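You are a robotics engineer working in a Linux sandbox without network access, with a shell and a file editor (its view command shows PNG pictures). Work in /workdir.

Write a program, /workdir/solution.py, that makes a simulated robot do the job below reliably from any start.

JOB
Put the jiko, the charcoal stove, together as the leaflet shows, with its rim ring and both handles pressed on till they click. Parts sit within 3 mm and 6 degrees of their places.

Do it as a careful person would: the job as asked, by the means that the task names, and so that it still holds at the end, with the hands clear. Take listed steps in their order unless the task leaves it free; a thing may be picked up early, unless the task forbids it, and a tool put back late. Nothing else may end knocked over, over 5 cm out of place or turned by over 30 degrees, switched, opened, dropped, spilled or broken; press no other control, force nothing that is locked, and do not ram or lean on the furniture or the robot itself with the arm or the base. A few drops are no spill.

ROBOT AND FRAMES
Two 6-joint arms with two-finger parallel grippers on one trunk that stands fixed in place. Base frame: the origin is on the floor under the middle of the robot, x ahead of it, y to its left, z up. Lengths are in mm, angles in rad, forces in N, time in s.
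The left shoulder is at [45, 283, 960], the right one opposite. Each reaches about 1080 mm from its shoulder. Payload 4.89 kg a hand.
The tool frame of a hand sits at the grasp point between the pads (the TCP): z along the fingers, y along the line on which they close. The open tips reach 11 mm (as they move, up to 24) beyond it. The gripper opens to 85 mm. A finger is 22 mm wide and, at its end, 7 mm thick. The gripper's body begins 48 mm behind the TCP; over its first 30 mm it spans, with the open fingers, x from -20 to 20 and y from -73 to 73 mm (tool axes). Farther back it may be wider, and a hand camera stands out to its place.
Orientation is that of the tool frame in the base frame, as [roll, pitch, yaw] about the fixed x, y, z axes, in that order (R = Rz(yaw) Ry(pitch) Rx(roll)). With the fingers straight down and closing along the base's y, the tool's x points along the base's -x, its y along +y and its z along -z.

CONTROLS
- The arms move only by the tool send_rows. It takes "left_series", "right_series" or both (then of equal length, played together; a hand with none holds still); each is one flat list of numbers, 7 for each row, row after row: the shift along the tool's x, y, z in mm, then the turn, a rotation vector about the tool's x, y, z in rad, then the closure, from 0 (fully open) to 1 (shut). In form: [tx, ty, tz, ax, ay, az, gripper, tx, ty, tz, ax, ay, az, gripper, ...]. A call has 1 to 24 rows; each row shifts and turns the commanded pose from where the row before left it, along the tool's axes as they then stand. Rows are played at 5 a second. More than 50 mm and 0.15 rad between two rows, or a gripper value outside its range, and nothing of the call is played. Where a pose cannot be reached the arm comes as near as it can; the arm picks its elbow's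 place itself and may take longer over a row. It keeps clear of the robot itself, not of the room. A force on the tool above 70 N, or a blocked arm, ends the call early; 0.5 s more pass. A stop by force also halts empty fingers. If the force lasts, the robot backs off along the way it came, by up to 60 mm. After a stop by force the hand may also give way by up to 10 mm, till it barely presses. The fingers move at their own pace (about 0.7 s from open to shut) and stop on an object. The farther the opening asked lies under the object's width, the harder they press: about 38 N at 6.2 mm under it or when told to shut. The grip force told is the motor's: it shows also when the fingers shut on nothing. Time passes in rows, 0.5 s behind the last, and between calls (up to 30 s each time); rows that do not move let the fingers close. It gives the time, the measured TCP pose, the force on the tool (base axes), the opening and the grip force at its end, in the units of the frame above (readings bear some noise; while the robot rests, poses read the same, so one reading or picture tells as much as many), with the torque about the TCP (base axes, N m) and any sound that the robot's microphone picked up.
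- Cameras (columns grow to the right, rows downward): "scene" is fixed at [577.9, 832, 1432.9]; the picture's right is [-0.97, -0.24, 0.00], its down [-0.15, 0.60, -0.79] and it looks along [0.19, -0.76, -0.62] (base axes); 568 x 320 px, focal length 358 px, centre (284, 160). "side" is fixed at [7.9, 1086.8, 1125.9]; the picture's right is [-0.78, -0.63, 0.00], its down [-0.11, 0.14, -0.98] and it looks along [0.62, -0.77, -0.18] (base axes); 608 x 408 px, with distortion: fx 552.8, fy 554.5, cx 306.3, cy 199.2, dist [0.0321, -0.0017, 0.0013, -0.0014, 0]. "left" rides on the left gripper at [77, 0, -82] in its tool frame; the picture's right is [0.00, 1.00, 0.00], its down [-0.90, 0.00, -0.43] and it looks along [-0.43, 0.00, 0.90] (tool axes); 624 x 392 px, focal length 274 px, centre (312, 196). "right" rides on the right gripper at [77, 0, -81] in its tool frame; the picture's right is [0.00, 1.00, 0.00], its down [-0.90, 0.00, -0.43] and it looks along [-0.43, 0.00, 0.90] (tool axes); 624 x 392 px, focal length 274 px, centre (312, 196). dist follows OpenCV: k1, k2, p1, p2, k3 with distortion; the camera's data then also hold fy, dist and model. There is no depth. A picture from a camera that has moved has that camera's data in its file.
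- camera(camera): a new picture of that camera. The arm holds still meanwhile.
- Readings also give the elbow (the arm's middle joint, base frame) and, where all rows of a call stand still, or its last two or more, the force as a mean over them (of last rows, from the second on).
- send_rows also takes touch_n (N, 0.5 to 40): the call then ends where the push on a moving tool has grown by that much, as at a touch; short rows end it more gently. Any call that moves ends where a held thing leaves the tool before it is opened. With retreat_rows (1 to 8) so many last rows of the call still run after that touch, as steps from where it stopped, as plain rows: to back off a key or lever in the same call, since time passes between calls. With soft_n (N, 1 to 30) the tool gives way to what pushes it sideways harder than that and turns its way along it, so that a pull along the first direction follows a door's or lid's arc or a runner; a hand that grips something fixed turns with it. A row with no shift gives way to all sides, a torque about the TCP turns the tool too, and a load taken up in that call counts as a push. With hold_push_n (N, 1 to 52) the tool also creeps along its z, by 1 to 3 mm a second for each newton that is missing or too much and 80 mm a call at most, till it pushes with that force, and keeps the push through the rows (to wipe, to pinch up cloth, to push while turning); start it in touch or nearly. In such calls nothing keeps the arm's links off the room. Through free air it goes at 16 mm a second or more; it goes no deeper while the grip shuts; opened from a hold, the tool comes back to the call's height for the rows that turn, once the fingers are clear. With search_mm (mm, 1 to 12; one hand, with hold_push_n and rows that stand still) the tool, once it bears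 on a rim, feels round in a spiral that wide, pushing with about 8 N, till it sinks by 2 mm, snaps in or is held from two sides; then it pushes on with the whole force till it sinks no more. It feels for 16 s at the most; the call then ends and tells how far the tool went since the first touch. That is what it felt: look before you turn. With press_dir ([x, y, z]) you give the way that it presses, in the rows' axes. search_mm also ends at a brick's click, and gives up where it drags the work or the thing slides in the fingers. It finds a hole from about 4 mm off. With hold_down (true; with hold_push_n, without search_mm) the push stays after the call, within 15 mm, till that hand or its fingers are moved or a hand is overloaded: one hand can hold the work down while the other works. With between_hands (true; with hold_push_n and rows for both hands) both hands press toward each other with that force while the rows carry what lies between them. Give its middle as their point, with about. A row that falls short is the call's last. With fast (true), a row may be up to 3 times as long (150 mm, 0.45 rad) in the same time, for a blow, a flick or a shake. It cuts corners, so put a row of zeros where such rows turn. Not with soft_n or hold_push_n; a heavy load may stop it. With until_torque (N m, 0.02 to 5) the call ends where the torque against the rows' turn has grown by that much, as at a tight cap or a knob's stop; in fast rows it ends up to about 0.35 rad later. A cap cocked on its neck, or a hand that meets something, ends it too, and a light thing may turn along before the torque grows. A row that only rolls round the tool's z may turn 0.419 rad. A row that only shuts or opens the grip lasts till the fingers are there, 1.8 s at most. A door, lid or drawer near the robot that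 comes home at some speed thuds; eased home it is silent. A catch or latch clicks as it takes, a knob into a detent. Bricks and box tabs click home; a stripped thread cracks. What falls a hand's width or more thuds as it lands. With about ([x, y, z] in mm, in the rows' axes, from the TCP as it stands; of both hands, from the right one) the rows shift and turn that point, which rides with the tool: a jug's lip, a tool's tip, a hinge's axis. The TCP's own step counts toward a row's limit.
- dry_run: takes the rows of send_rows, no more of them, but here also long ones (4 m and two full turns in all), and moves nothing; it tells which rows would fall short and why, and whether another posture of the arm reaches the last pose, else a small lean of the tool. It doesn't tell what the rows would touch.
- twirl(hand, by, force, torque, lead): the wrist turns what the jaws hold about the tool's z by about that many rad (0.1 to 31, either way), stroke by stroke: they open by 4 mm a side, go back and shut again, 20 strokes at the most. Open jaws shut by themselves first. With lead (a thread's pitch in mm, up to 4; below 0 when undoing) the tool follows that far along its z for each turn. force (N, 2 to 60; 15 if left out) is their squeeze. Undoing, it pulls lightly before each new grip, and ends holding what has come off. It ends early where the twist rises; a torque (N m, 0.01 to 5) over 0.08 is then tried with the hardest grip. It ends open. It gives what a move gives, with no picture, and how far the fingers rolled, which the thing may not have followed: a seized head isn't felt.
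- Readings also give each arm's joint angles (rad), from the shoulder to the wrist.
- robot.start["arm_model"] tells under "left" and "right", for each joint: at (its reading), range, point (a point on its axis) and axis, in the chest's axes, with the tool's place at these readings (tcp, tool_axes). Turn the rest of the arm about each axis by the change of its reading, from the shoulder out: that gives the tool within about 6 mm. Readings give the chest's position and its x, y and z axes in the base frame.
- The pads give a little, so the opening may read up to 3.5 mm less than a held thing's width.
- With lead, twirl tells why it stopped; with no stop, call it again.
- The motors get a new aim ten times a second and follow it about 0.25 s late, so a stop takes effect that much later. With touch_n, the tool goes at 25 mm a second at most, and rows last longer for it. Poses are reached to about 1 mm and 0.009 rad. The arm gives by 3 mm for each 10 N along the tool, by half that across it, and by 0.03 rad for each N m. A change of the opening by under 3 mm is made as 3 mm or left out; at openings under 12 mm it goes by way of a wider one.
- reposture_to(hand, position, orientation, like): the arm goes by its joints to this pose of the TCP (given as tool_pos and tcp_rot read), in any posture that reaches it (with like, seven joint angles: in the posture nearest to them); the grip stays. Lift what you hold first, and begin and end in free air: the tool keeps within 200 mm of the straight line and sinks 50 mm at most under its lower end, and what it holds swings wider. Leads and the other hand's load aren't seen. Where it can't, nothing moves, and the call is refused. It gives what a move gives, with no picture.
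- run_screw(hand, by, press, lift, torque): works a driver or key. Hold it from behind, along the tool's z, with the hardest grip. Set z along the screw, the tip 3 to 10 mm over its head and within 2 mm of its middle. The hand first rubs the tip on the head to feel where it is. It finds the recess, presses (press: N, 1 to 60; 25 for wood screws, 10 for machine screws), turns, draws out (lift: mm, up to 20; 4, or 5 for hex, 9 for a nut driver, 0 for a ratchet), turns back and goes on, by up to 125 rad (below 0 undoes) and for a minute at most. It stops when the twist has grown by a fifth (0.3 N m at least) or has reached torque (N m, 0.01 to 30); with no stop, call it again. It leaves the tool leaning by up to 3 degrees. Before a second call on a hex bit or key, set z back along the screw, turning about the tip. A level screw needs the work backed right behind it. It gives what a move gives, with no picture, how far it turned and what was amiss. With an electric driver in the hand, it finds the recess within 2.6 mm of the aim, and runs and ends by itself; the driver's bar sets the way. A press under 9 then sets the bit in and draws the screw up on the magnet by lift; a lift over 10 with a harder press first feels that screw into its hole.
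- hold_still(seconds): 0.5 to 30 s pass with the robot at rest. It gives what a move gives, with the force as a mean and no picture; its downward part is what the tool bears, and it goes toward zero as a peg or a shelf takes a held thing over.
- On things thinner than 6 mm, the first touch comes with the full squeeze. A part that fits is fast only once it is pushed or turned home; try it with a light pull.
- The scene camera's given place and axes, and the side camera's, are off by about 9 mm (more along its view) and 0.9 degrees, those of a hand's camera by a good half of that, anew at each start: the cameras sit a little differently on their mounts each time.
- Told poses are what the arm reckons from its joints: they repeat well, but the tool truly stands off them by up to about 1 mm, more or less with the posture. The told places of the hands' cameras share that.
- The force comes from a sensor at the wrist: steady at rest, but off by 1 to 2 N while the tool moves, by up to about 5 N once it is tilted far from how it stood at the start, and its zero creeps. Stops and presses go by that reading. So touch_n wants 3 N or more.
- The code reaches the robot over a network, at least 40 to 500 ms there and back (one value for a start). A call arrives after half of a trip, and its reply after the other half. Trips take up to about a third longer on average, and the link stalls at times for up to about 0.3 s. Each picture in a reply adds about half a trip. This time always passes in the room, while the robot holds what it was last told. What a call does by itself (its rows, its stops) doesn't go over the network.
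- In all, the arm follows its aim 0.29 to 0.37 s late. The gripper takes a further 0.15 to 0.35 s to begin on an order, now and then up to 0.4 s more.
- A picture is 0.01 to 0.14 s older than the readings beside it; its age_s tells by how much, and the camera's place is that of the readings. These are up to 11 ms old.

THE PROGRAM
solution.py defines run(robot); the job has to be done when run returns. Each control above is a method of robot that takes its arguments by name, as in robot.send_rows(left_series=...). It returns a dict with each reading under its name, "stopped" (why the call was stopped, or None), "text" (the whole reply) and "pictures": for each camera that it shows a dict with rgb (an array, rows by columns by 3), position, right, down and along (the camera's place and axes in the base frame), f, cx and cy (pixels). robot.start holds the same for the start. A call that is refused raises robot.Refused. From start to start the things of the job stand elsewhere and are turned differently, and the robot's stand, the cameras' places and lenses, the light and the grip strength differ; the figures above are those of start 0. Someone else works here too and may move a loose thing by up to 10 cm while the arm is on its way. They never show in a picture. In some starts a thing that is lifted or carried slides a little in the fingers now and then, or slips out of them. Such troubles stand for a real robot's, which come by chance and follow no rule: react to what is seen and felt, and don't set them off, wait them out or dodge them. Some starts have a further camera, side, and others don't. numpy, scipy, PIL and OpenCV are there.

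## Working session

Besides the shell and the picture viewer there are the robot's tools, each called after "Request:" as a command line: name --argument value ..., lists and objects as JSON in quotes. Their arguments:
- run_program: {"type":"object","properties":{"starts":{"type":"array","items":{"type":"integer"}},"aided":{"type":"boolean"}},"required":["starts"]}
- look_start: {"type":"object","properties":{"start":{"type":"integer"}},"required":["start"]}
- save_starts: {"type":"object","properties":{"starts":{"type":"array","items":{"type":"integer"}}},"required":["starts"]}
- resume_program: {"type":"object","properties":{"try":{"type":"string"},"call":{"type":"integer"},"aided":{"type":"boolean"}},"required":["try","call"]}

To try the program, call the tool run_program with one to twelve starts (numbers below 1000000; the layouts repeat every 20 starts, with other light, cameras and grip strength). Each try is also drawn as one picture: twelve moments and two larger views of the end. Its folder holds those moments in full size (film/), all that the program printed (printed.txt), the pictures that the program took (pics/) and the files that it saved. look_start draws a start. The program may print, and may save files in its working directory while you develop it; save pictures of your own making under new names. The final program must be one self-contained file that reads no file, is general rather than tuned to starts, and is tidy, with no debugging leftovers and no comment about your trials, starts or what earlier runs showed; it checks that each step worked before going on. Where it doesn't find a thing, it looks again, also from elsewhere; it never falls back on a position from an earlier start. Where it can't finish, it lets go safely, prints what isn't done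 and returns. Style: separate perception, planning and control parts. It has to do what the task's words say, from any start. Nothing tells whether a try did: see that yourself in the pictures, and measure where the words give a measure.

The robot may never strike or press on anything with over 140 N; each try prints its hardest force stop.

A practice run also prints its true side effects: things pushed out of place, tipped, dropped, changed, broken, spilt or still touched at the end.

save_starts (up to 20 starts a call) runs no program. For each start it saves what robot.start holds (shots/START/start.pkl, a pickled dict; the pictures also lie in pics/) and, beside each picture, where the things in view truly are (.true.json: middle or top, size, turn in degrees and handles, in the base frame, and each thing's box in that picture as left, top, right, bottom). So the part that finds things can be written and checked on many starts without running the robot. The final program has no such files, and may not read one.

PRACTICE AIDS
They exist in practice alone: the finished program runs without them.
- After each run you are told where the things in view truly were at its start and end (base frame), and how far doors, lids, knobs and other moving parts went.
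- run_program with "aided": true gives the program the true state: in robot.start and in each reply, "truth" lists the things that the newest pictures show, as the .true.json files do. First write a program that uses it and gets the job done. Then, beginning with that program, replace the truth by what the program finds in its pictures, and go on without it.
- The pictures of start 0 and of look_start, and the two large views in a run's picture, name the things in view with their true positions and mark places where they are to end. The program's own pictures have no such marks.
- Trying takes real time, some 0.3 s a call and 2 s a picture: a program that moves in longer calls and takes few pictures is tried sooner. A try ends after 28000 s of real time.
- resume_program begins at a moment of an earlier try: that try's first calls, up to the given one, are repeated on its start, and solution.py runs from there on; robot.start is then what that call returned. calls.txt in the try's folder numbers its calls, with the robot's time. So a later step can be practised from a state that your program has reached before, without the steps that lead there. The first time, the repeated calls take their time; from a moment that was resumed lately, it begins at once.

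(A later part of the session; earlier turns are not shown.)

```bash
cd /workdir && cat src/30_parts.py src/45_world.py
```

```text
# =====================================================================================
# The parts: their shapes, their places on the stove and the ways to grip them
# =====================================================================================

# The body's frame: on its axis at table level, the mouth toward -y, the handles along x.
REST_SOCKETS = [turn(Z, azimuth) @ shift(111.0) for azimuth in (90, 210, 330)]
HANDLE_SOCKETS = [turn(Z, azimuth) @ shift(128.2) for azimuth in (0, 180)]
STANDING = turn(X, 90)  # stands an outline in x, y up into x, z
BOARD_THICKNESS = 9.0

BODY_SHAPE = Shape(
    Lathe([(0, 0), (95, 0), (70, 59.5), (93, 118), (90, 118), (67, 59.5), (0, 59.5)], tint="green"),
    Prism([rectangle(-30, 30, 0, 40), rectangle(-27.1, 27.1, 4.6, 37.5)], 70, 105, STANDING, "green"),
    box(-26.6, 26.6, -33.7, 33.7, 59.4, 59.6),
    *[sleeve((14.6, 14.6), (10.4, 10.4), 84.8, 107.7, place, "black") for place in REST_SOCKETS],
    *[box(-29, -7.3, -3.9, 3.9, 88, 99, place, "black") for place in REST_SOCKETS],
    *[sleeve((10.8, 26.6), (6.4, 23), 71.8, 94.7, place, "black") for place in HANDLE_SOCKETS],
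    *[box(-51, -5.4, -3.9, 3.9, 76.3, 87.4, place, "black") for place in HANDLE_SOCKETS])
PAN_SHAPE = Shape(
    Prism([rectangle(-26, 26, 0, 131), rectangle(-24, 24, 0.01, 130.9)], 0.5, 27.8, tint="mirror"),
    Prism([[(-26, 131), (26, 131), (23.3, 137), (-23.3, 137)]], 3, 25.5, tint="mirror"),
    box(-24, 24, 0, 131, 0.5, 3, tint="steel"),
    box(-32.6, 32.6, -2.4, 0, 0, 38, tint="black"),
    box(-6.9, 6.9, -30, -2.4, 8, 30.6, tint="wood"))
LINER_SHAPE = Shape(Lathe([(75.3, 75), (87.5, 75), (64, 0), (40, 0), (40, 11.6), (55.7, 11.6)], tint="clay"))
GRATE_SHAPE = Shape(Lathe([(0, 0), (53, 0), (53, 5.5), (7.8, 5.5), (7.8, 29.4), (0, 29.4)], tint="black"))
RING_SHAPE = Shape(Lathe([(73.5, 28), (97.5, 28), (97.5, 0), (94.5, 0), (94.5, 25), (73.5, 25)], tint="steel"))
REST_SHAPE = Shape(Prism([[(-4, 0), (4, 0), (4, 64.4), (-56, 64.4), (-56, 50), (-4, 50)]], -4, 4, STANDING, "black"))
HANDLE_SHAPE = Shape(
    rod(10, -39.5, 39.5, STANDING, "wood"),
    box(-3.9, 3.9, -13.1, 13.1, -30, -9, tint="steel"),
    box(-1.7, 1.7, -10.3, 10.3, -52, -30, tint="steel"))
HANDLE_STANDS = [shift(x, -105, BOARD_THICKNESS) for x in (30, 95)]
REST_STANDS = [shift(x, -120, BOARD_THICKNESS) for x in (-57, 30, 117)]
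LINER_BOARD_SHAPE = Shape(box(-140, 140, -160, 160, 0, BOARD_THICKNESS, tint="board"),
                          *[sleeve((13, 30), (6.4, 23), 0, 24, place, "board") for place in HANDLE_STANDS])
RIM_BOARD_SHAPE = Shape(box(-135, 135, -160, 160, 0, BOARD_THICKNESS, tint="board"),
                        *[sleeve((17, 17), (10.4, 10.4), 0, 24, place, "board") for place in REST_STANDS])

STANDOFF = 60.0  # how far before a grip the hand stops for a last look


class Grip:
    """A way to hold a part or, with no width, to press on it with the shut finger tips.

    contact: a frame between the pads, turned like the tool; beyond: how far the tips reach past it;
    cost: how much worse it is than the best grip; for_seating: whether the part may be put in place so.
    """

    def __init__(self, contact, width, beyond, cost, for_seating):
        self.point, self.width, self.cost, self.for_seating = contact[:3, 3], width, cost, for_seating
        self.tool = contact @ shift(z=beyond - finger_reach(width))  # in the part's frame
        self.opening = min(width + 16, FULL_OPENING) if width else 0.0

    def is_filled(self, width):
        """Whether shut fingers that read this width can still hold the part."""
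        return width > self.width - min(4.5, 0.8 * self.width)

    def approach(self):
        """Tool poses in the part's frame, from the grip back to where the hand stands off."""
        return self.tool @ np.array([shift(z=-back) for back in (0, 14, 32, STANDOFF)])


def grips(point, fingers, closing, width, beyond, leans, cost=0.0, for_seating=True, places=(np.eye(4),)):
    """Grips at a point, repeated at each of the places, leaning about the closing line, the camera on either side."""
    contact = frame(point, fingers, np.cross(closing, fingers))
    return [Grip(place @ contact @ turn(Y, lean) @ turn(Z, flip), width, beyond, cost + min(abs(lean), 60) / 40, for_seating)
            for place in places for lean in leans for flip in (0, 180)]


def around(axis, step, start=0, end=360):
    return [turn(axis, degrees) for degrees in np.arange(start, end, step)]


ANY_LEAN = range(-180, 180, 15)
SOME_LEAN = (0, -15, 15, -30, 30)
BODY_GRIPS = [
    *grips((87.5, 0, 107.8), (-0.366, 0, -0.93), (0.93, 0, -0.366), 3, 11, SOME_LEAN, places=around(Z, 10)),
    *grips((0, 0, 83), -Z, Y, 26.6, 7, range(-75, 76, 15), 2, places=HANDLE_SOCKETS)]
PAN_GRIPS = [
    *grips((0, -18, 19), -Z, X, 14, 8, ANY_LEAN),
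    *grips((0, -18, 18), Y, Z, 21.5, 5, range(-90, 91, 15), 2, False),
    *grips((0, 0, 14), -Z, X, 51.6, 7, ANY_LEAN, 0, False, [shift(y=45), shift(y=90)]),
    *grips((0, 0, 14), Y, Z, 26, 20, (-90, 90), 2, False, [shift(y=60)])]
LINER_GRIPS = [
    *grips((77.2, 0, 61.6), (-0.299, 0, -0.954), (0.954, 0, -0.299), 14, 15, SOME_LEAN, places=around(Z, 20)),
    *grips((53.5, 0, 5), Z, X, 28, 6, SOME_LEAN, 2, False, around(Z, 30))]
GRATE_GRIPS = [
    *grips((0, 0, 19), -Z, Y, 15.6, 8, (0, -12, 12, -24, 24), places=around(Z, 30)),
    *grips((42, 0, 2.85), -X, Z, 5.7, 11, SOME_LEAN, 2, False, around(Z, 30))]
RING_GRIPS = [
    *grips((85.5, 0, 24), -Z, X, 24, 6, (0, -12, 12, -24, 24), places=around(Z, 20)),
    *grips((96, 0, 8), Z, X, 3, 12, SOME_LEAN, 2, False, around(Z, 30))]
REST_GRIPS = [
    *grips((1.5, 0, 56), -Z, Y, 8, 9, ANY_LEAN),
    *grips((-7, 0, 59), -Z, Y, 8, 6, ANY_LEAN, 1),
    *grips((-42, 0, 58), -Z, Y, 8, 6, ANY_LEAN, 2, False),
    *grips((0, 0, 14), -Z, Y, 8, 6, ANY_LEAN, 2, False),
    *[grip for beyond, cost in ((2.5, 1), (0.5, 2)) for grip in (
        *grips((0, 0, 57.2), X, Z, 14.4, beyond, (-90, 90), cost, False, [shift(-28), shift(-44)]),
        *grips((0, 0, 0), Z, X, 8, beyond, (-90, 90), cost, False, [shift(z=12), shift(z=28)]))]]
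HANDLE_GRIPS = [
    *grips((0, 0, 0), -Z, Y, 79, 3, ANY_LEAN, 1),
    *[grip for along in (0, -12, 12, -27, 27) for roll in range(-180, 180, 15)
      for grip in grips((0, along, 0), -Z, X, 20, 7.5, SOME_LEAN + (-45, 45), abs(along) / 10 + min(abs(roll), 45) / 30,
                        abs(roll) <= 30, [turn(Y, roll)])],
    *grips((0, 0, -24), -Z, Y, 26, 3.5, (-105, -90, -75, 75, 90, 105), 0, False)]
RING_PRESSES = grips((85.5, 0, 28), -Z, Y, 0, 0, (0, -12, 12, -24, 24), places=[
    place @ about((85.5, 0, 28), turn(X, sway)) for place in around(Z, 15) for sway in (0, -15, 15)])
HANDLE_PRESSES = grips((0, 0, 10), -Z, X, 0, 0, (0, -10, 10, -20, 20), places=around(Z, 45))


class Kind:
    """What is known of a sort of thing.

    resting: the ways it can lie, each kept as a pose over the surface that bears it;
    turns: changes of pose that only its smaller features give away; twins: those that only its edges do;
    is_round: whether turning it about its z changes nothing; tilt: how far it may lean out of a way of lying;
    stands: for a board, the kinds that may stand in its holders, and their poses there.
    """

    def __init__(self, name, shape, resting, ways_to_grip=(), turns=(), twins=(), is_round=False, tilt=10.0, stands=()):
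        self.name, self.shape, self.grips, self.stands = name, shape, ways_to_grip, stands
        self.turns, self.twins, self.is_round, self.tilt = turns, twins, is_round, tilt
        self.resting = [shift(z=-apply(way, shape.skin(4)[0])[:, 2].min()) @ way for way in resting]


UPRIGHT, OVER = np.eye(4), turn(X, 180)
BODY = Kind("body", BODY_SHAPE, [UPRIGHT], BODY_GRIPS, turns=around(Z, 10, 10), twins=around(Z, 60, 60), tilt=0.3)
PAN = Kind("ash pan", PAN_SHAPE, around(Y, 90), PAN_GRIPS, turns=[about((0, 68, 14), turn(Z, 180))],
           twins=[about((0, 68, 15), change) for change in around(Y, 90, 90)])
LINER = Kind("clay liner", LINER_SHAPE, [UPRIGHT, OVER, turn(X, 72.5)], LINER_GRIPS, is_round=True)
GRATE = Kind("grate", GRATE_SHAPE, [UPRIGHT, turn(X, 152)], GRATE_GRIPS, twins=[about((0, 0, 3), OVER)], is_round=True)
RING = Kind("rim ring", RING_SHAPE, [UPRIGHT, OVER], RING_GRIPS, twins=[about((0, 0, 14), OVER)], is_round=True)
REST = Kind("pot rest", REST_SHAPE, [*around(X, 90), turn(Y, -43), turn(Y, 90)], REST_GRIPS,
            twins=[about((-26, 0, 58), turn(Z, 180)), about((-1, 0, 60), turn((1, 0, 1), 180))])
HANDLE = Kind("handle", HANDLE_SHAPE, [turn(X, 54), *(turn(Y, a) for a in (0, 35, 81, 100))], HANDLE_GRIPS, turns=around(Y, 15, 15))
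PARTS = (LINER, GRATE, RING, PAN, REST, HANDLE)
BOARDS = [
    Kind("liner board", LINER_BOARD_SHAPE, [UPRIGHT], tilt=0.3, stands=[(HANDLE, p @ shift(z=54)) for p in HANDLE_STANDS]),
    Kind("rim board", RIM_BOARD_SHAPE, [UPRIGHT], tilt=0.3, stands=[(REST, p) for p in REST_STANDS])]


class Seat:
    """A part's place on the stove.

    poses: the part's poses there, all equally right, in the body's frame; way: the direction in which it goes in;
    entry: how far before its place its tip (a point of the part) meets the opening;
    aiming: how far before the opening it is last measured; hover: how high over that it is clear of the stove;
    short: how far before its place the fingers may have to let go of it; lift: how high it goes in over its place;
    play: for a part that is guided by a socket, how far it can turn there about each axis;
    presses: ways to press it till it clicks, and hands: how many that takes;
    tolerance: how far (mm, degrees) from its place it may be measured.
    """

    def __init__(self, kind, poses, entry, tip, way=-Z, aiming=10.0, hover=45.0, short=0.0, lift=0.0, play=None,
                 presses=(), hands=0, tolerance=(2.4, 4.5), which=""):
        self.name = f"{which} {kind.name}".strip()
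        self.kind, self.poses, self.entry, self.tip, self.way = kind, np.array(poses), entry, np.array(tip, float), way
        self.start, self.hover, self.short, self.lift = entry + aiming, hover, short, lift
        self.play, self.presses, self.hands, self.tolerance = play, presses, hands, tolerance

    def before(self, distance, above=0.0):
        """The shift from the place back along the way in."""
        return pose((self.lift + above) * Z - distance * self.way)

    def stations(self):
        """The shifts at which the part passes on its way in: high over the entry, before it, half in and let go."""
        return np.array([self.before(self.start, self.hover), self.before(self.start),
                         self.before((self.entry + self.short) / 2), self.before(self.short)])

    def holds(self, relative):
        """Whether a part at this pose in the body's frame counts as in its place."""
        return bool(np.all(np.less_equal(self.error(relative), self.tolerance)))

    def error(self, relative):
        """How far (mm, degrees) a pose in the body's frame is from this place."""
        middle = self.kind.shape.middle
        if self.kind.is_round:
            degrees = angle_between(relative[:3, 2], Z)
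        else:
            degrees = min(gap(relative, place)[1] for place in self.poses)
        return np.linalg.norm(apply(relative, middle) - apply(self.poses[0], middle)), degrees

    def depth(self, relative):
        """How far a part at this pose in the body's frame reaches into the opening; zero if it lies beside it."""
        offset = apply(relative, self.tip) - apply(self.poses[0], self.tip)
        along = offset @ self.way
        return max(self.entry + along, 0.0) if np.linalg.norm(offset - along * self.way) < 10 and along < 10 else 0.0


SEATS = [  # in the leaflet's order
    Seat(PAN, [shift(0, -105.5, 5.4)], 137, (0, 137, 25), way=Y, lift=1.5, hover=120.0, play=(0.4, 0.5, 0.4)),
    Seat(LINER, shift(z=59.5) @ around(Z, 15), 40, (0, 0, 12), short=17),
    Seat(GRATE, shift(z=71.4) @ around(Z, 15), 6, (0, 0, 6), aiming=68, hover=15.0, tolerance=(4.5, 4.5)),
    Seat(RING, shift(z=110) @ around(Z, 15), 8, (0, 0, 28), short=6, presses=RING_PRESSES, hands=2),
    *[Seat(REST, [socket @ shift(z=88)], 19.7, (0, 0, 0), short=3, play=(2, 2, 4), which=which)
      for socket, which in zip(REST_SOCKETS, ("back", "left", "right"))],
    *[Seat(HANDLE, socket @ shift(z=124.7) @ around(Z, 180), 22, (0, 0, -52), short=3, hover=55.0, play=(2, 2, 3),
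           presses=HANDLE_PRESSES, hands=1, which=which) for socket, which in zip(HANDLE_SOCKETS, ("right", "left"))]]


class Thing:
    """One thing of some kind, where it is believed to be."""

    def __init__(self, kind, place):
        self.kind, self.pose = kind, place
        self.seat = None  # set once it is on the stove
        self.clicked = False
        self.lost = False  # whether the last pictures failed to show it
        self.tries = 0  # how often a hand has gone for it
        self.snags = []  # the directions, in its own frame, in which fingers have failed to grip it

    @property
    def middle(self):
        return apply(self.pose, self.kind.shape.middle)

    def points(self, count=40):
        points = self.kind.shape.skin(self.kind.shape.radius / 9)[0]
        return apply(self.pose, points[::max(1, len(points) // count)])


class World:
    """What is believed about the table and the things on it, and how pictures change that belief."""

    def __init__(self, arms):
        self.arms, self.things, self.body = arms, [], None
        self.table = 760.0  # the height of a usual table, till the body shows the true one
        self.top = Prism([rectangle(450, 1100, -750, 750)], -1, 0)  # its outline
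        self.far = 1000.0  # things that are no part of the job may stand beyond this x

    def other(self, arm):
        return self.arms[arm is self.arms[0]]

    def besides(self, *things):
        return [thing for thing in self.things if thing not in things]

    def loose(self, kind):
        return [thing for thing in self.things if thing.kind is kind and thing.seat is None]

    def seated(self):
        return [thing for thing in self.things if thing.seat is not None]

    def occupant(self, seat):
        return next((thing for thing in self.things if thing.seat is seat), None)

    def missing(self, kind):
        return sum(seat.kind is kind for seat in SEATS) - sum(thing.kind is kind for thing in self.things)

    def on_body(self, thing):
        """A thing's pose in the body's frame."""
        return inv(self.body.pose) @ thing.pose

    def is_over_body(self, thing):
        return np.linalg.norm((thing.middle - self.body.pose[:3, 3])[:2]) < 150 and thing.points(300)[:, 2].min() > self.table + 40

    def whole(self, thing):
        """The shape of a thing; that of the body takes in the parts on it."""
        if thing is not self.body:
            return thing.kind.shape
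        return Shape(*[solid.moved(self.on_body(part)) for part in (thing, *self.seated()) for solid in part.kind.shape.solids])

    def margin(self, points):
        """How far inside the table's outline the points are."""
        return -self.top.outline_distance(np.reshape(points, (-1, 3))[:, :2])

    def area(self, near=None, reach=150.0):
        """Where things may lie: on the table, this side of the far limit and, if asked, near a point."""
        low, high = self.top.low[:2], np.array([self.far - 10, self.top.high[1]])
        if near is not None:
            near = np.clip(near[:2], low, high)
            low, high = np.maximum(low, near - reach), np.minimum(high, near + reach)
        window = np.float32(rectangle(low[0], high[0], low[1], high[1]))
        return cv2.intersectConvexConvex(np.float32(self.top.a), window)[1][:, 0].astype(float)

    def floors(self, near=None):
        """The heights at which a part may lie: on the table, on a board and, near the stove, on its levels."""
        by_stove = near is not None and np.linalg.norm((near - self.body.pose[:3, 3])[:2]) < 150
        return self.table + np.array([1, BOARD_THICKNESS, *((60, 78, 98, 118, 136) if by_stove else ())])

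    def let_fall(self, thing):
        """Takes a part that has left a hand to lie on whatever is under it."""
        points = thing.points(300)
        for drop in np.arange(0, max(points[:, 2].min() - self.table, 0) + 1, 2.0):
            if any(other.kind.shape.distance(apply(inv(other.pose), points - (drop + 2) * Z)).min() < -1 for other in self.besides(thing)):
                break
        thing.pose, thing.tries = shift(z=-drop) @ thing.pose, 0

    def move(self, thing, place):
        """Puts a thing at this pose. The body stays level on the table and takes along all that is on it."""
        if thing is self.body:
            place = shift(*place[:2, 3], self.table) @ turn(Z, bearing(place[:3, 0]))
            for part in self.seated():
                part.pose = place @ inv(thing.pose) @ part.pose
        thing.pose = place
        for arm in self.arms:
            if arm.load is thing:
                arm.grip.tool = inv(place) @ arm.pose

    def read_scene(self, pictures):
        """From the first pictures: the table, where the cameras sit on the hands, and the things."""
        for arm in self.arms:
            arm.table_colour = table_colour([picture for picture in pictures if picture.arm is arm], self.table)
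        self.things, self.body, shake = [], None, spread(3, 0.3)
        search = Search(pictures, [], self.table - 60)
        self.add(search, search.find(BODY, self.area(), self.table + np.arange(-50, 51, 25), shake=shake))
        if not self.things:
            return
        self.body = self.things[0]
        self.calibrate(pictures)
        self.top = Prism([Search(pictures, [], self.table).table_top()], -1, 0)
        search = Search(pictures, self.things, self.table, self.top)
        self.far = max(self.far, self.body.pose[0, 3] + 120)
        for kind in (LINER, GRATE, RING):
            self.add(search, search.find(kind, self.area(), [self.table + 5], shake=shake))
        self.add(search, search.boards(shake))
        self.calibrate(pictures)
        self.look_for((PAN, REST, HANDLE), pictures)

    def add(self, search, found):
        things = [thing for _, _, thing in found]
        self.things += things
        search.pass_over(things)

    def calibrate(self, pictures):
        fit({thing: spread(8, 2) for thing in self.things}, pictures, [], (10, 7, 5, 3, 2, 1.5), mounts=self.arms)
        self.table = self.body.pose[2, 3]
        self.move(self.body, self.body.pose)

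    def look_for(self, kinds, pictures, near=None, reach=150.0):
        """Adds the parts of these kinds that are missing, where the pictures show them."""
        search = Search(pictures, self.things, self.table, self.top)
        for kind in kinds:
            stands = [[board.pose @ place] for board in self.things for held, place in board.kind.stands if held is kind]
            if self.missing(kind):
                self.add(search, search.find(kind, self.area(near, reach), self.floors(near), self.missing(kind), stands))

    def locate(self, thing, pictures):
        """Measures a loose part anew, weighing the other ways in which it might lie. Tells whether it was seen."""
        search = Search(pictures, self.besides(thing), self.table)
        doubt = spread(4, 6)
        tries = [search.identify(thing.kind, [thing.pose], doubt)]
        if max(tries, key=first)[1] < SURE:
            tries += search.find(thing.kind, self.area(thing.middle), self.floors(thing.middle))
        return self.accept(thing, tries)

    def locate_body(self, pictures):
        """Searches for the body, with all that is on it, round its last place. Tells whether it was seen."""
        kind = Kind("stove", self.whole(self.body), [UPRIGHT], turns=BODY.turns, twins=BODY.twins, tilt=BODY.tilt)
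        search = Search(pictures, self.besides(self.body, *self.seated()), self.table)
        return self.accept(self.body, search.find(kind, self.area(self.body.middle), [self.table], guesses=[[self.body.pose]]))

    def accept(self, thing, tries):
        _, share, best = max(tries, key=first, default=(0, 0, None))
        thing.lost = share <= RECOGNISED
        if not thing.lost:
            self.move(thing, best.pose)
        return not thing.lost

    def doubt(self, thing):
        """How a thing may have moved unseen: the body along the table, a part between the pads or along its socket."""
        if thing is self.body:
            return spread((2, 2, 0.7), (0.15, 0.15, 1.5))
        for arm in self.arms:
            if arm.load is thing:
                return spread((2.5, 0.8, 2.5), (1.5, 5, 1.5), pose(-thing.kind.shape.middle) @ arm.grip.tool)
        if thing.seat is not None and thing.seat.play is not None:
            return spread(0.6 + 3 * np.abs(thing.seat.way), thing.seat.play)
        return spread(2.5, 3)

    def track(self, thing, pictures):
        """Follows a thing from where it was believed to be. Tells whether it was seen.

        A pose farther off is taken only if the pictures speak clearly for it.
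        """
        search = Search(pictures, self.besides(thing), self.table)
        kind, doubt, shake = thing.kind, self.doubt(thing), spread(1, 0.15)
        wide = 3 * doubt if thing.seat is None else spread(6, 6)
        near = best = search.judge(kind, thing.pose, doubt, shake)
        for guess in (search.snap, search.polish, search.snap):
            best = max(best, search.judge(kind, guess(kind, best[2].pose, wide), doubt, shake), key=first)
            if best[1] > SURE:
                break
        needed = max(16, 1.1 * near[0] + 6 if near[1] > RECOGNISED else 0)
        return self.accept(thing, [near, best] if best[0] > needed else [near])

    def refine(self, things, pictures):
        """Measures things finely against each other, as the hand that took the first picture has to meet them."""
        copies = {Thing(thing.kind, thing.pose): self.doubt(thing) for thing in things}
        shake = {**dict.fromkeys(pictures, spread(1.2, 0.2)), pictures[0]: spread(0.1, 0.03)}
        fit(copies, pictures, self.besides(*things), (4, 2.5, 2, 1.5), shake)
        for thing, measured in zip(things, copies):
            self.move(thing, measured.pose)
```

```bash
cd /workdir && cat src/40_perception.py
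```

```text
# =====================================================================================
# Perception: colours, searching for a thing, fitting its edges
# =====================================================================================

# Mean and spread of each material's redness, blueness and brightness, relative to the table top.
TINTS = {"table": ((0.0, 0.01, 0.0), (0.03, 0.035, 0.25)),
         "board": ((0.173, -0.46, 0.15), (0.025, 0.06, 0.3)),
         "wood": ((0.307, -0.55, -0.15), (0.032, 0.13, 0.3)),
         "clay": ((0.6, -0.49, -0.35), (0.06, 0.09, 0.33)),
         "green": ((-0.55, -0.42, -0.62), (0.14, 0.08, 0.27)),
         "steel": ((0.18, -0.09, 0.15), (0.025, 0.08, 0.35)),
         "black": ((0.2, -0.17, -1.0), (0.06, 0.09, 0.33))}
ANY_TINT, OUTSIDE = -1, -2
TINT_NUMBERS = {name: number for number, name in enumerate(TINTS)}
HALO = 9.0  # how far round a thing its tint should no longer show
RECOGNISED, SURE = 0.5, 0.8  # likenesses at which a thing counts as seen, and as seen beyond doubt
CONVINCING = 36.0  # the support that it takes to believe in a thing at a new place


def tint_numbers(shape, mirror=ANY_TINT):
    """The tint of each solid of a shape, then OUTSIDE (for a ray that hits none). Mirroring ones get the given tint."""
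    numbers = {**TINT_NUMBERS, "mirror": mirror, None: ANY_TINT}
    return np.array([numbers[solid.tint] for solid in shape.solids] + [OUTSIDE])


def unblocked(blockers, eye, points, slack=3.0):
    """Which points can be seen from the eye past the blockers, each a (shape, pose)."""
    reach = np.linalg.norm(points - eye, axis=1)
    rays = (points - eye) / reach[:, None]
    free = np.ones(len(points), bool)
    for shape, place in blockers:
        free &= shape.cast(apply(inv(place), eye), rays @ place[:3, :3])[0] > reach - slack
    return free


class Picture:
    """A picture from a hand's camera, with where the robot stood when it was taken."""

    def __init__(self, photo, arm, arms):
        self.arm, self.tool, self.opening = arm, arm.pose, arm.width
        self.focal, self.centre = float(photo["f"]), np.array([photo["cx"], photo["cy"]]) - 0.5
        self.rgb = np.ascontiguousarray(photo["rgb"], np.uint8)
        if photo.get("dist") is not None:
            lens = [np.array([[self.focal, 0, self.centre[0]], [0, fy, self.centre[1]], [0, 0, 1]])
                    for fy in (photo.get("fy", self.focal), self.focal)]
            self.rgb = cv2.undistort(self.rgb, lens[0], np.array(photo["dist"], float), None, lens[1])
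        self.size = np.array(self.rgb.shape[1::-1])
        self.robot = [(fingers_shape(round(arm.width)), arm.pose)]
        self.robot += [placed for other in arms if other is not arm for placed in other.shapes()]
        self.nudge = np.eye(4)  # how far the camera truly was from where the arm reckoned

    @property
    def camera(self):
        return self.tool @ self.arm.mount @ self.nudge

    def light(self):
        """The picture in proportion to the light, so that blur leaves an edge where it is."""
        return ((self.rgb.astype(np.float32) + 4) / 255) ** 2.2

    def tints(self):
        """For each tint and pixel, the chance (0 to 255) that the pixel shows it."""
        red, green, blue = np.log((cv2.GaussianBlur(self.rgb.astype(np.float32), (3, 3), 0.6) + 6)
                                  / np.float32(self.arm.table_colour + 6)).transpose(2, 0, 1)
        features = red - green + (blue - green) / 2, blue - green, (red + green + blue) / 3
        odds = np.array([1 / np.square(np.square(1 + sum(((f - m) / s) ** 2 for f, m, s in zip(features, mean, spread)) / 5))
                         / float(np.prod(spread)) for mean, spread in TINTS.values()])
        return (255 * odds / (odds.sum(axis=0) + 0.1)).astype(np.uint8)

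    def project(self, points):
        """The pixels of points, as (columns, rows), and which of the points are in view."""
        back = inv(self.camera).astype(points.dtype)
        q = (back[:3, :3] @ points.reshape(-1, 3).T + back[:3, 3:]).reshape(3, *points.shape[:-1])
        u, v = (q[i] / np.maximum(q[2], 1) * self.focal + float(self.centre[i]) for i in (0, 1))
        return (u, v), (q[2] > 20) & (u > 3) & (v > 3) & (u < self.size[0] - 4) & (v < self.size[1] - 4)

    def indices(self, pixels):
        """The places of pixels in the flattened picture."""
        u, v = (np.clip(along + 0.5, 0, float(size - 1)).astype(np.int32) for along, size in zip(pixels, self.size))
        return v * self.size[0] + u

    def chance(self, tint, pixels):
        return self.tints.take(tint * self.size.prod() + self.indices(pixels)) / np.float32(255)

    def cover(self, shapes):
        """A mask of the pixels that the shapes, each a (shape, pose), cover."""
        v, u = np.mgrid[2:self.size[1] + 5:5, 2:self.size[0] + 5:5]
        rays = np.stack([u - self.centre[0], v - self.centre[1], np.full(u.shape, self.focal)], axis=-1).reshape(-1, 3)
        covered = ~unblocked(shapes, self.camera[:3, 3], apply(self.camera, rays * 10)).reshape(u.shape)
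        return cv2.resize(np.uint8(covered), None, fx=5, fy=5)[:self.size[1], :self.size[0]]


def table_colour(pictures, height):
    """The colour of the blue-green table top in these pictures."""
    ground = np.array(list(itertools.product(range(550, 1000, 8), range(-650, 650, 8), [height])), float)
    colours = []
    for picture in pictures:
        pixels, seen = picture.project(ground)
        colours.append(cv2.blur(picture.rgb, (5, 5)).reshape(-1, 3)[picture.indices(pixels)[seen]])
    colours = np.concatenate(colours).astype(float)
    red, green, blue = colours.T
    blueness = np.where((blue > 0.8 * green) & (green > 35), (blue + green) / (2 * red + 1), 0)
    return np.median(colours[blueness > np.percentile(blueness, 95) - 0.14], axis=0)


class Outline:
    """The edges of a thing that a picture should show, matched to the edges that it does show."""

    def __init__(self, picture, thing, others):
        shape = thing.kind.shape
        eye = apply(inv(thing.pose), picture.camera[:3, 3])
        points, tangents = shape.edges(eye, int(np.clip(np.linalg.norm(eye - shape.middle) * 4 / picture.focal, 2, 7)))
        keep = picture.project(apply(thing.pose, points))[1]
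        keep &= np.linalg.norm(np.cross(unit(points - eye), tangents), axis=1) > 0.2
        keep[keep] = unblocked([(shape, np.eye(4))], eye, points[keep], 0.5)
        points, tangents = points[keep], tangents[keep]
        aside = unit(np.cross(points - eye, tangents)) * np.linalg.norm(points - eye, axis=1)[:, None] / picture.focal
        blockers = picture.robot + [(other.kind.shape, other.pose) for other in others if other is not thing]
        keep = unblocked(blockers, picture.camera[:3, 3], apply(thing.pose, np.concatenate(
            [points - 2 * aside, points + 2 * aside]))).reshape(2, -1).all(axis=0)
        self.picture, self.thing, self.points, self.tangents = picture, thing, points[keep], tangents[keep]
        self.sides = [tint_numbers(shape)[shape.cast(eye, unit(self.points + way * aside[keep] - eye))[1]] for way in (-1.2, 1.2)]
        self.is_crease = ((self.sides[0] == self.sides[1]) | (np.minimum(*self.sides) == ANY_TINT))

    def scan(self, reach):
        """Looks across the outline at each point, every half pixel up to the reach.

        Gives those steps and, for each point and step: the slope of the light (with a step more at both ends),
        the contrast, and how well the tints on the two sides agree with the thing's.
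        """
        picture = self.picture
        q, normals = self.seen()
        steps = np.arange(-reach - 2, reach + 2.01, 0.5)
        lines = (q[:, :2] / q[:, 2:] * picture.focal + picture.centre)[:, None] + steps[:, None] * normals[:, None]
        along = normals[:, None, ::-1] * [1, -1]
        profile = sum(cv2.remap(picture.light, np.float32(lines + k * along), None, cv2.INTER_CUBIC,
                                borderMode=cv2.BORDER_REPLICATE) for k in (-1.5, 0, 1.5)) / 3
        slope, contrast = (np.linalg.norm(p[:, 4:-2] - p[:, 2:-4], axis=2) for p in (profile, 255 * np.maximum(profile, 1e-4) ** 0.23))
        agreement = 1.0
        for own, facing, pixels in ((*self.sides, lines[:, :-8]), (*self.sides[::-1], lines[:, 8:])):
            tint = np.where(own == OUTSIDE, facing, own)[:, None]
            chance = picture.chance(np.maximum(tint, 0), (pixels[..., 0], pixels[..., 1]))
            agreement = agreement * np.where(tint < 0, 0.7, np.where(own[:, None] == OUTSIDE, 1 - chance, chance))
        return steps[4:-4], slope, contrast[:, 1:-1], agreement

    def seen(self):
        """The points in the camera's frame, and the outline's normals in the picture."""
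        relative = inv(self.picture.camera) @ self.thing.pose
        q = apply(relative, self.points)
        return q, unit(np.cross(q, self.tangents @ relative[:3, :3].T)[:, :2])

    def rates(self):
        """How many pixels each point moves across the outline for a twist of the thing, and for one of the camera."""
        q, normals = self.seen()
        pull = np.column_stack([normals, -(normals * q[:, :2]).sum(axis=1) / q[:, 2]]) * self.picture.focal / q[:, 2:]
        local = pull @ self.picture.camera[:3, :3].T @ self.thing.pose[:3, :3]
        return np.hstack([local, np.cross(self.points - self.thing.kind.shape.middle, local)]), -np.hstack([pull, np.cross(q, pull)])

    def match(self, reach):
        """For each point: the pixels to the matching edge, and the trust in that match."""
        steps, slope, contrast, agreement = self.scan(reach)
        before, here, after = slope[:, :-2], slope[:, 1:-1], slope[:, 2:]
        score = np.minimum(contrast, 28) * (0.25 + agreement) * np.exp(-(steps / reach) ** 2) * (here > before) * (here >= after)
        best = np.arange(len(score)), score.argmax(axis=1)
        a, b, c = before[best], here[best], after[best]
        offset = steps[best[1]] + np.clip(0.25 * (a - c) / np.minimum(a - 2 * b + c, -1e-12), -0.25, 0.25)
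        return offset, np.clip((contrast[best] - 4) / 12, 0, 1) * (0.4 + 0.6 * agreement[best]) * (score[best] > 0)


def spread(mm, degrees, axes=np.eye(4)):
    """How unsure a pose is, as a matrix that turns six unit errors into a twist.

    The standard deviations, one number or one for each axis, hold along and about the given axes.
    """
    rotation, lever = axes[:3, :3], np.cross(axes[:3, 3], axes[:3, :3].T).T
    return np.block([[rotation, lever], [0 * rotation, rotation]]) * np.r_[
        np.broadcast_to(mm, 3), np.radians(np.broadcast_to(degrees, 3))]


def fit(doubts, pictures, others, reaches=(6, 4, 2.5, 2, 1.5), shake=None, mounts=()):
    """Moves things till their edges lie on those in the pictures.

    doubts: for each thing to move, the spread of its present pose; others: things that may hide them;
    shake: for some pictures, the spread of the camera's pose, if it is less sure than usual;
    mounts: arms whose cameras' mounts are fitted too.
    """
    spreads = {**doubts, **{p: spread(0.5, 0.08) for p in pictures}, **(shake or {}), **{a: spread(5, 0.6) for a in mounts}}
    slots = {item: np.arange(6 * i, 6 * i + 6) for i, item in enumerate(spreads)}
    stiffness = block_diag(*[np.linalg.inv(s @ s.T) for s in spreads.values()])
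    moved = np.zeros(len(stiffness))
    for picture in pictures:
        picture.nudge = np.eye(4)
    for number, reach in enumerate(reaches):
        if number in (0, len(reaches) // 2):
            outlines = [Outline(picture, thing, [*others, *doubts]) for picture in pictures for thing in doubts]
        terms = []
        for outline in (o for o in outlines if len(o.points) > 3):
            (offset, trust), (by_thing, by_camera) = outline.match(reach), outline.rates()
            items = [(outline.thing, by_thing), (outline.picture, by_camera), (outline.picture.arm, by_camera)]
            items = [(slots[item], rate) for item, rate in items if item in slots]
            terms.append((offset, trust * np.where(outline.is_crease, 0.5, 1),
                          np.concatenate([s for s, _ in items]), np.hstack([rate for _, rate in items])))
        step = np.zeros(len(moved))
        for scale in reach * np.array([1, 0.7, 0.5, 0.4, 0.35, 0.35]):
            matrix, vector = stiffness.copy(), -stiffness @ moved
            for offset, trust, slot, rate in terms:
                weighted = rate.T * (2 * trust / (1 + ((offset - rate @ step[slot]) / scale) ** 2) ** 2)
                matrix[np.ix_(slot, slot)] += weighted @ rate
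                vector[slot] += weighted @ offset
            step = np.linalg.solve(matrix, vector)
        moved += step
        for thing in doubts:
            thing.pose = thing.pose @ about(thing.kind.shape.middle, twist(step[slots[thing]]))
        for picture in pictures:
            picture.nudge = picture.nudge @ twist(step[slots[picture]])
        for arm in mounts:
            arm.mount = arm.mount @ twist(step[slots[arm]])


def likeness(thing, pictures, others):
    """How well the pictures show the thing where it is believed to be.

    Gives a share, from 0 (not at all) to 1, and the support: by how much the edges seen outweigh those missed,
    weighted with that share.
    """
    shape = thing.kind.shape
    points, normals, which = shape.skin(shape.radius / 14)
    tints = tint_numbers(shape)[which]
    points, normals = apply(thing.pose, points), normals @ thing.pose[:3, :3].T
    blockers = [(shape, thing.pose)] + [(other.kind.shape, other.pose) for other in others if other is not thing]
    edges, colours, support = np.array([0.0, 4.0]), np.array([0.0, 1.0]), 0.0
    for picture in pictures:
        outline = Outline(picture, thing, others)
        if len(outline.points) <= 3:
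            continue
        offset, trust = outline.match(2.5)
        met = (np.abs(offset) < 1) & (trust > 0.1)
        edges += met[~outline.is_crease].sum(), (~outline.is_crease).sum()
        support += (met * np.sqrt(trust) * (1 - offset ** 2 / 2) - np.where(outline.is_crease, 0.25, 0.4)).sum()
        eye = picture.camera[:3, 3]
        pixels, seen = picture.project(points)
        facing = (unit(eye - points) * normals).sum(axis=1)
        seen &= (facing > 0.1) & (tints >= 0)
        seen[seen] = unblocked(blockers + picture.robot, eye, points[seen], 1.0)
        chances = [picture.chance(np.maximum(tints, 0), np.add(pixels, [[du], [dv]])) for du in (-1, 1) for dv in (-1, 1)]
        colours += np.max(chances, axis=0)[seen] @ facing[seen], facing[seen].sum()
    share = edges[0] / edges[1] * min(1.0, 1.5 * colours[0] / colours[1])
    return share, min(support, share * support)


def overlap(a, b):
    """Whether two things would take up much of the same room."""
    if a.kind is b.kind:
        return np.linalg.norm(a.middle - b.middle) < 0.4 * a.kind.shape.radius
    if {a.kind, b.kind} == {BODY, PAN}:  # the pan's room is no part of the body's shape
        return False
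    return (b.kind.shape.distance(apply(inv(b.pose), a.points(300))) < -4).mean() > 0.1


def sample_tints(shape, count, usable=True):
    """Some of the usable points of the skin, their normals and their tints; even small patches of a tint get a good share."""
    points, normals, which = shape.skin(shape.radius / 18)
    tints = tint_numbers(shape, TINT_NUMBERS["steel"])[which]
    share = usable * (tints >= 0) / np.sqrt(np.bincount(tints + 1)[tints + 1])
    chosen = np.random.default_rng(0).choice(len(points), count, p=share / share.sum())
    return points[chosen], normals[chosen], tints[chosen]


def probes(shape, count):
    """Points just under the surface, and the tints that should show there."""
    points, normals, tints = sample_tints(shape, count)
    return points - 0.8 * normals, tints


def halo(shape, count, way):
    """Points beside a shape that lies this way, and the tints that should not show there."""
    points, normals, _ = shape.skin(shape.radius / 18)
    overhead = shape.middle + 5000 * way[2, :3]
    beside = np.isinf(shape.cast(overhead, unit(points + 0.6 * HALO * normals - overhead))[0])
    points, normals, tints = sample_tints(shape, count, beside)
    return points + HALO * normals, tints


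class Search:
    """Finds things by their colours in several pictures, passing over what is known to be there.

    table: the height that nothing lies under; top: if given, the outline outside which nothing is looked at.
    """

    def __init__(self, pictures, known, table, top=None):
        self.pictures, self.known, self.table = pictures, [], table
        self.open = [np.ones(picture.rgb.shape[:2], bool) if top is None else
                     cv2.erode(picture.cover([(Shape(top), shift(z=table))]), np.ones((5, 5))) > 0 for picture in pictures]
        for mask, picture in zip(self.open, pictures):
            mask &= cv2.dilate(picture.cover(picture.robot), np.ones((5, 5))) == 0
        self.dice = np.random.default_rng(0)
        self.pass_over(known)

    def pass_over(self, things):
        self.known += things
        shapes = [(thing.kind.shape, thing.pose) for thing in things if thing.kind not in BOARDS]
        for mask, picture in zip(self.open, self.pictures if shapes else ()):
            mask &= cv2.dilate(picture.cover(shapes), np.ones((5, 5))) == 0

    def evidence(self, tint, points):
        """The chance that the points have the tint, going by the pictures that show them."""
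        points, total, views = np.float32(points), np.float32(0), np.float32(0.5)
        for mask, picture in zip(self.open, self.pictures):
            pixels, seen = picture.project(points)
            seen &= mask.take(picture.indices(pixels))
            total, views = total + seen * picture.chance(tint, pixels), views + seen
        return total / views

    def top_view(self, tint, grid, height):
        return self.evidence(tint, np.insert(grid, 2, height, axis=-1))

    def patches(self, tint, height, joining):
        """The wide level patches of a tint, each as points; gaps of up to `joining` mm don't part them."""
        grid = np.stack(np.meshgrid(np.arange(300.0, 1150, 4), np.arange(-900.0, 900, 4), indexing="ij"), axis=-1)
        tinted = cv2.morphologyEx(np.uint8(self.top_view(TINT_NUMBERS[tint], grid, height) > 0.45), cv2.MORPH_OPEN, np.ones((3, 3)))
        labels = cv2.connectedComponents(cv2.dilate(tinted, np.ones((joining // 4 + 1,) * 2)))[1]
        sizes = np.bincount(labels.ravel(), tinted.ravel())
        return [np.float32(grid[(labels == label) & (tinted > 0)]) for label in np.flatnonzero(sizes > 400)]

    def table_top(self):
        """The outline of the table top within the arms' reach."""
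        hull = cv2.convexHull(np.concatenate(self.patches("table", self.table, 0)))
        return cv2.approxPolyDP(hull, 5, True)[:, 0].astype(float)

    def boards(self, shake):
        """The boards on which the parts are laid out."""
        rectangles = [cv2.minAreaRect(patch) for patch in self.patches("board", self.table + BOARD_THICKNESS, 60)]
        tries = [max((self.judge(kind, shift(*centre, self.table) @ turn(Z, yaw) @ twin, spread(4, (0.3, 0.3, 3)), shake)
                      for kind in BOARDS for twin in around(Z, 90)), key=first) for centre, _, yaw in rectangles]
        return [best for best in tries if best[1] > RECOGNISED]

    def sweep(self, kind, area, floors):
        """The spots inside the area (a polygon) where the kind may lie on one of the floors, the likeliest first.

        Each spot comes as a list of poses, one for each way of lying that fits there.
        """
        cell = float(np.clip(kind.shape.radius / 14, 3.5, 8))
        rim = int((kind.shape.radius + HALO) / cell) + 2
        xs, ys = (np.arange(low - rim * cell, high + rim * cell, cell) for low, high in zip(area.min(axis=0), area.max(axis=0)))
        grid = np.stack(np.meshgrid(xs, ys, indexing="ij"), axis=-1)
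        inner = grid[rim:-rim, rim:-rim]
        view = functools.cache(lambda tint, level: self.top_view(tint, grid, self.table + level * 2 * cell) ** 2)
        best = np.full((len(kind.resting), *inner.shape[:2]), -np.inf)
        choice, places = np.zeros(best.shape, int), []
        for w, way in enumerate(kind.resting):
            samples = [(*probes(kind.shape, 60), 1 / 60), (*halo(kind.shape, 30, way), -0.6 / 30)]
            for floor, yaw in itertools.product(floors, [0] if kind.is_round and abs(way[2, 2]) > 0.99 else range(0, 360, 12)):
                place = turn(Z, yaw) @ way
                places.append(shift(*-apply(place, kind.shape.middle)[:2], floor) @ place)
                total = np.zeros(inner.shape[:2], np.float32)
                for points, tints, weight in samples:
                    for (x, y, z), tint in zip(apply(places[-1], points), tints):
                        i, j = rim + round(x / cell), rim + round(y / cell)
                        total += weight * view(tint, round((z - self.table) / (2 * cell)))[i:i + len(total), j:j + total.shape[1]]
                choice[w][total > best[w]] = len(places) - 1
                best[w] = np.maximum(best[w], total)
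        best[:, ~Prism([area], 0, 1).encloses(inner.reshape(-1, 2)).reshape(inner.shape[:2])] = -np.inf
        while best.max() > 0.03:
            peak = np.unravel_index(best.argmax(), best.shape)[1:]
            near = np.linalg.norm(inner - inner[peak], axis=-1) < 0.8 * kind.shape.radius
            tops = [(score[near].max(), score[near].argmax(), chosen[near]) for score, chosen in zip(best, choice)]
            yield [shift(*inner[near][i]) @ places[chosen[i]] for score, i, chosen in tops if score > 0.7 * best.max()]
            best[:, near] = -np.inf

    def polish(self, kind, place, doubt, turns=()):
        """The pose near this one whose colours fit best, found by varying the best tries again and again."""
        points, tints = probes(kind.shape, 150)
        centred_on = pose(kind.shape.middle)

        def merit(poses):
            p = apply_each(poses, points)
            return self.evidence(tints, p).sum(axis=1) - np.maximum(self.table - 2 - p[..., 2].min(axis=1), 0)

        variants = np.array([np.eye(4), *turns])
        parents, count = place @ variants, 120
        for generation in range(10):
            steps = self.dice.normal(size=(count, 6)) @ doubt.T * self.dice.uniform(0.1, 1, (count, 1)) * 0.85 ** generation
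            changes = np.tile(np.eye(4), (count, 1, 1))
            changes[:, :3, 3], changes[:, :3, :3] = steps[:, :3], Rotation.from_rotvec(steps[:, 3:]).as_matrix()
            children = parents[self.dice.integers(len(parents), size=count)] @ centred_on @ changes @ inv(centred_on)
            children = np.concatenate([parents, children, parents[0] @ variants])
            parents = children[np.argsort(-merit(children))[:8]]
        return parents[0]

    def snap(self, kind, place, doubt):
        """The pose near this one at which the thing's outline meets the most edges."""
        outlines = [o for o in (Outline(picture, Thing(kind, place), self.known) for picture in self.pictures) if len(o.points) > 3]
        if not outlines:
            return place
        merits = []
        for outline in outlines:
            _, _, contrast, agreement = outline.scan(60)
            merit = np.clip((contrast - 4) / 12, 0, 1) * (0.25 + agreement) * np.where(outline.is_crease, 0.5, 1)[:, None]
            merits.append(cv2.blur(cv2.dilate(merit, np.ones((1, 3))), (5, 1)))
        merits, rates = np.concatenate(merits), np.concatenate([outline.rates()[0] for outline in outlines]) @ doubt
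        parents = np.zeros((1, 6))
        for generation in range(10):
            steps = self.dice.normal(size=(600, 6)) * self.dice.uniform(0.1, 1.3, (600, 1)) * 0.8 ** generation
            children = np.concatenate([parents, parents[self.dice.integers(len(parents), size=600)] + steps])
            columns = np.clip(2 * children @ rates.T + merits.shape[1] / 2, 0, merits.shape[1] - 1).astype(int)
            total = merits[np.arange(len(merits)), columns].sum(axis=1) - np.square(children).sum(axis=1)
            parents = children[np.argsort(-total)[:20]]
        return place @ about(kind.shape.middle, twist(doubt @ parents[0]))

    def judge(self, kind, place, doubt, shake=None):
        """Fits a thing to the pictures from this pose on. Gives its support, its likeness and the thing."""
        thing = Thing(kind, place)
        pictures = [picture for picture in self.pictures if picture.project(thing.points())[1].mean() > 0.2]
        fit({thing: doubt}, pictures, self.known, (6, 4, 2.5, 1.5),
            shake=None if shake is None else dict.fromkeys(pictures, shake))
        if thing.points(300)[:, 2].min() < self.table - 6 or any(overlap(thing, other) for other in self.known):
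            return -np.inf, 0.0, thing
        return *likeness(thing, pictures, self.known)[::-1], thing

    def identify(self, kind, places, doubt, shake=None):
        """Judges these poses and those near them with the best colours, then the twins of the best. Gives the best of all."""
        places = [*places, *(self.polish(kind, place, doubt, kind.turns) for place in places)]
        best = max((self.judge(kind, place, doubt, shake) for place in places), key=first)
        twins = [self.judge(kind, self.snap(kind, best[2].pose @ twin, doubt), doubt, shake)
                 for twin in (UPRIGHT, *kind.twins) if best[1] > 0.25]
        return max([best, *twins], key=first)

    def find(self, kind, area, floors, count=1, guesses=(), shake=None):
        """Up to `count` things of this kind that the pictures show well, each with its support and likeness."""
        found = []
        doubt = spread((6, 6, min(6, 5 * kind.tilt) + np.ptp(floors) / 12), (kind.tilt, kind.tilt, 10))
        for places in itertools.chain(guesses, itertools.islice(self.sweep(kind, area, floors), count + 4)):
            best = self.identify(kind, places, doubt, shake)
            rivals = [other for other in found if overlap(best[2], other[2])]
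            if best[1] > RECOGNISED and all(best[0] > support for support in (CONVINCING, *map(first, rivals))):
                found = sorted([best, *(other for other in found if other not in rivals)], key=first, reverse=True)[:count]
            if len(found) == count and all(share > SURE for _, share, _ in found):
                break
        return found
```

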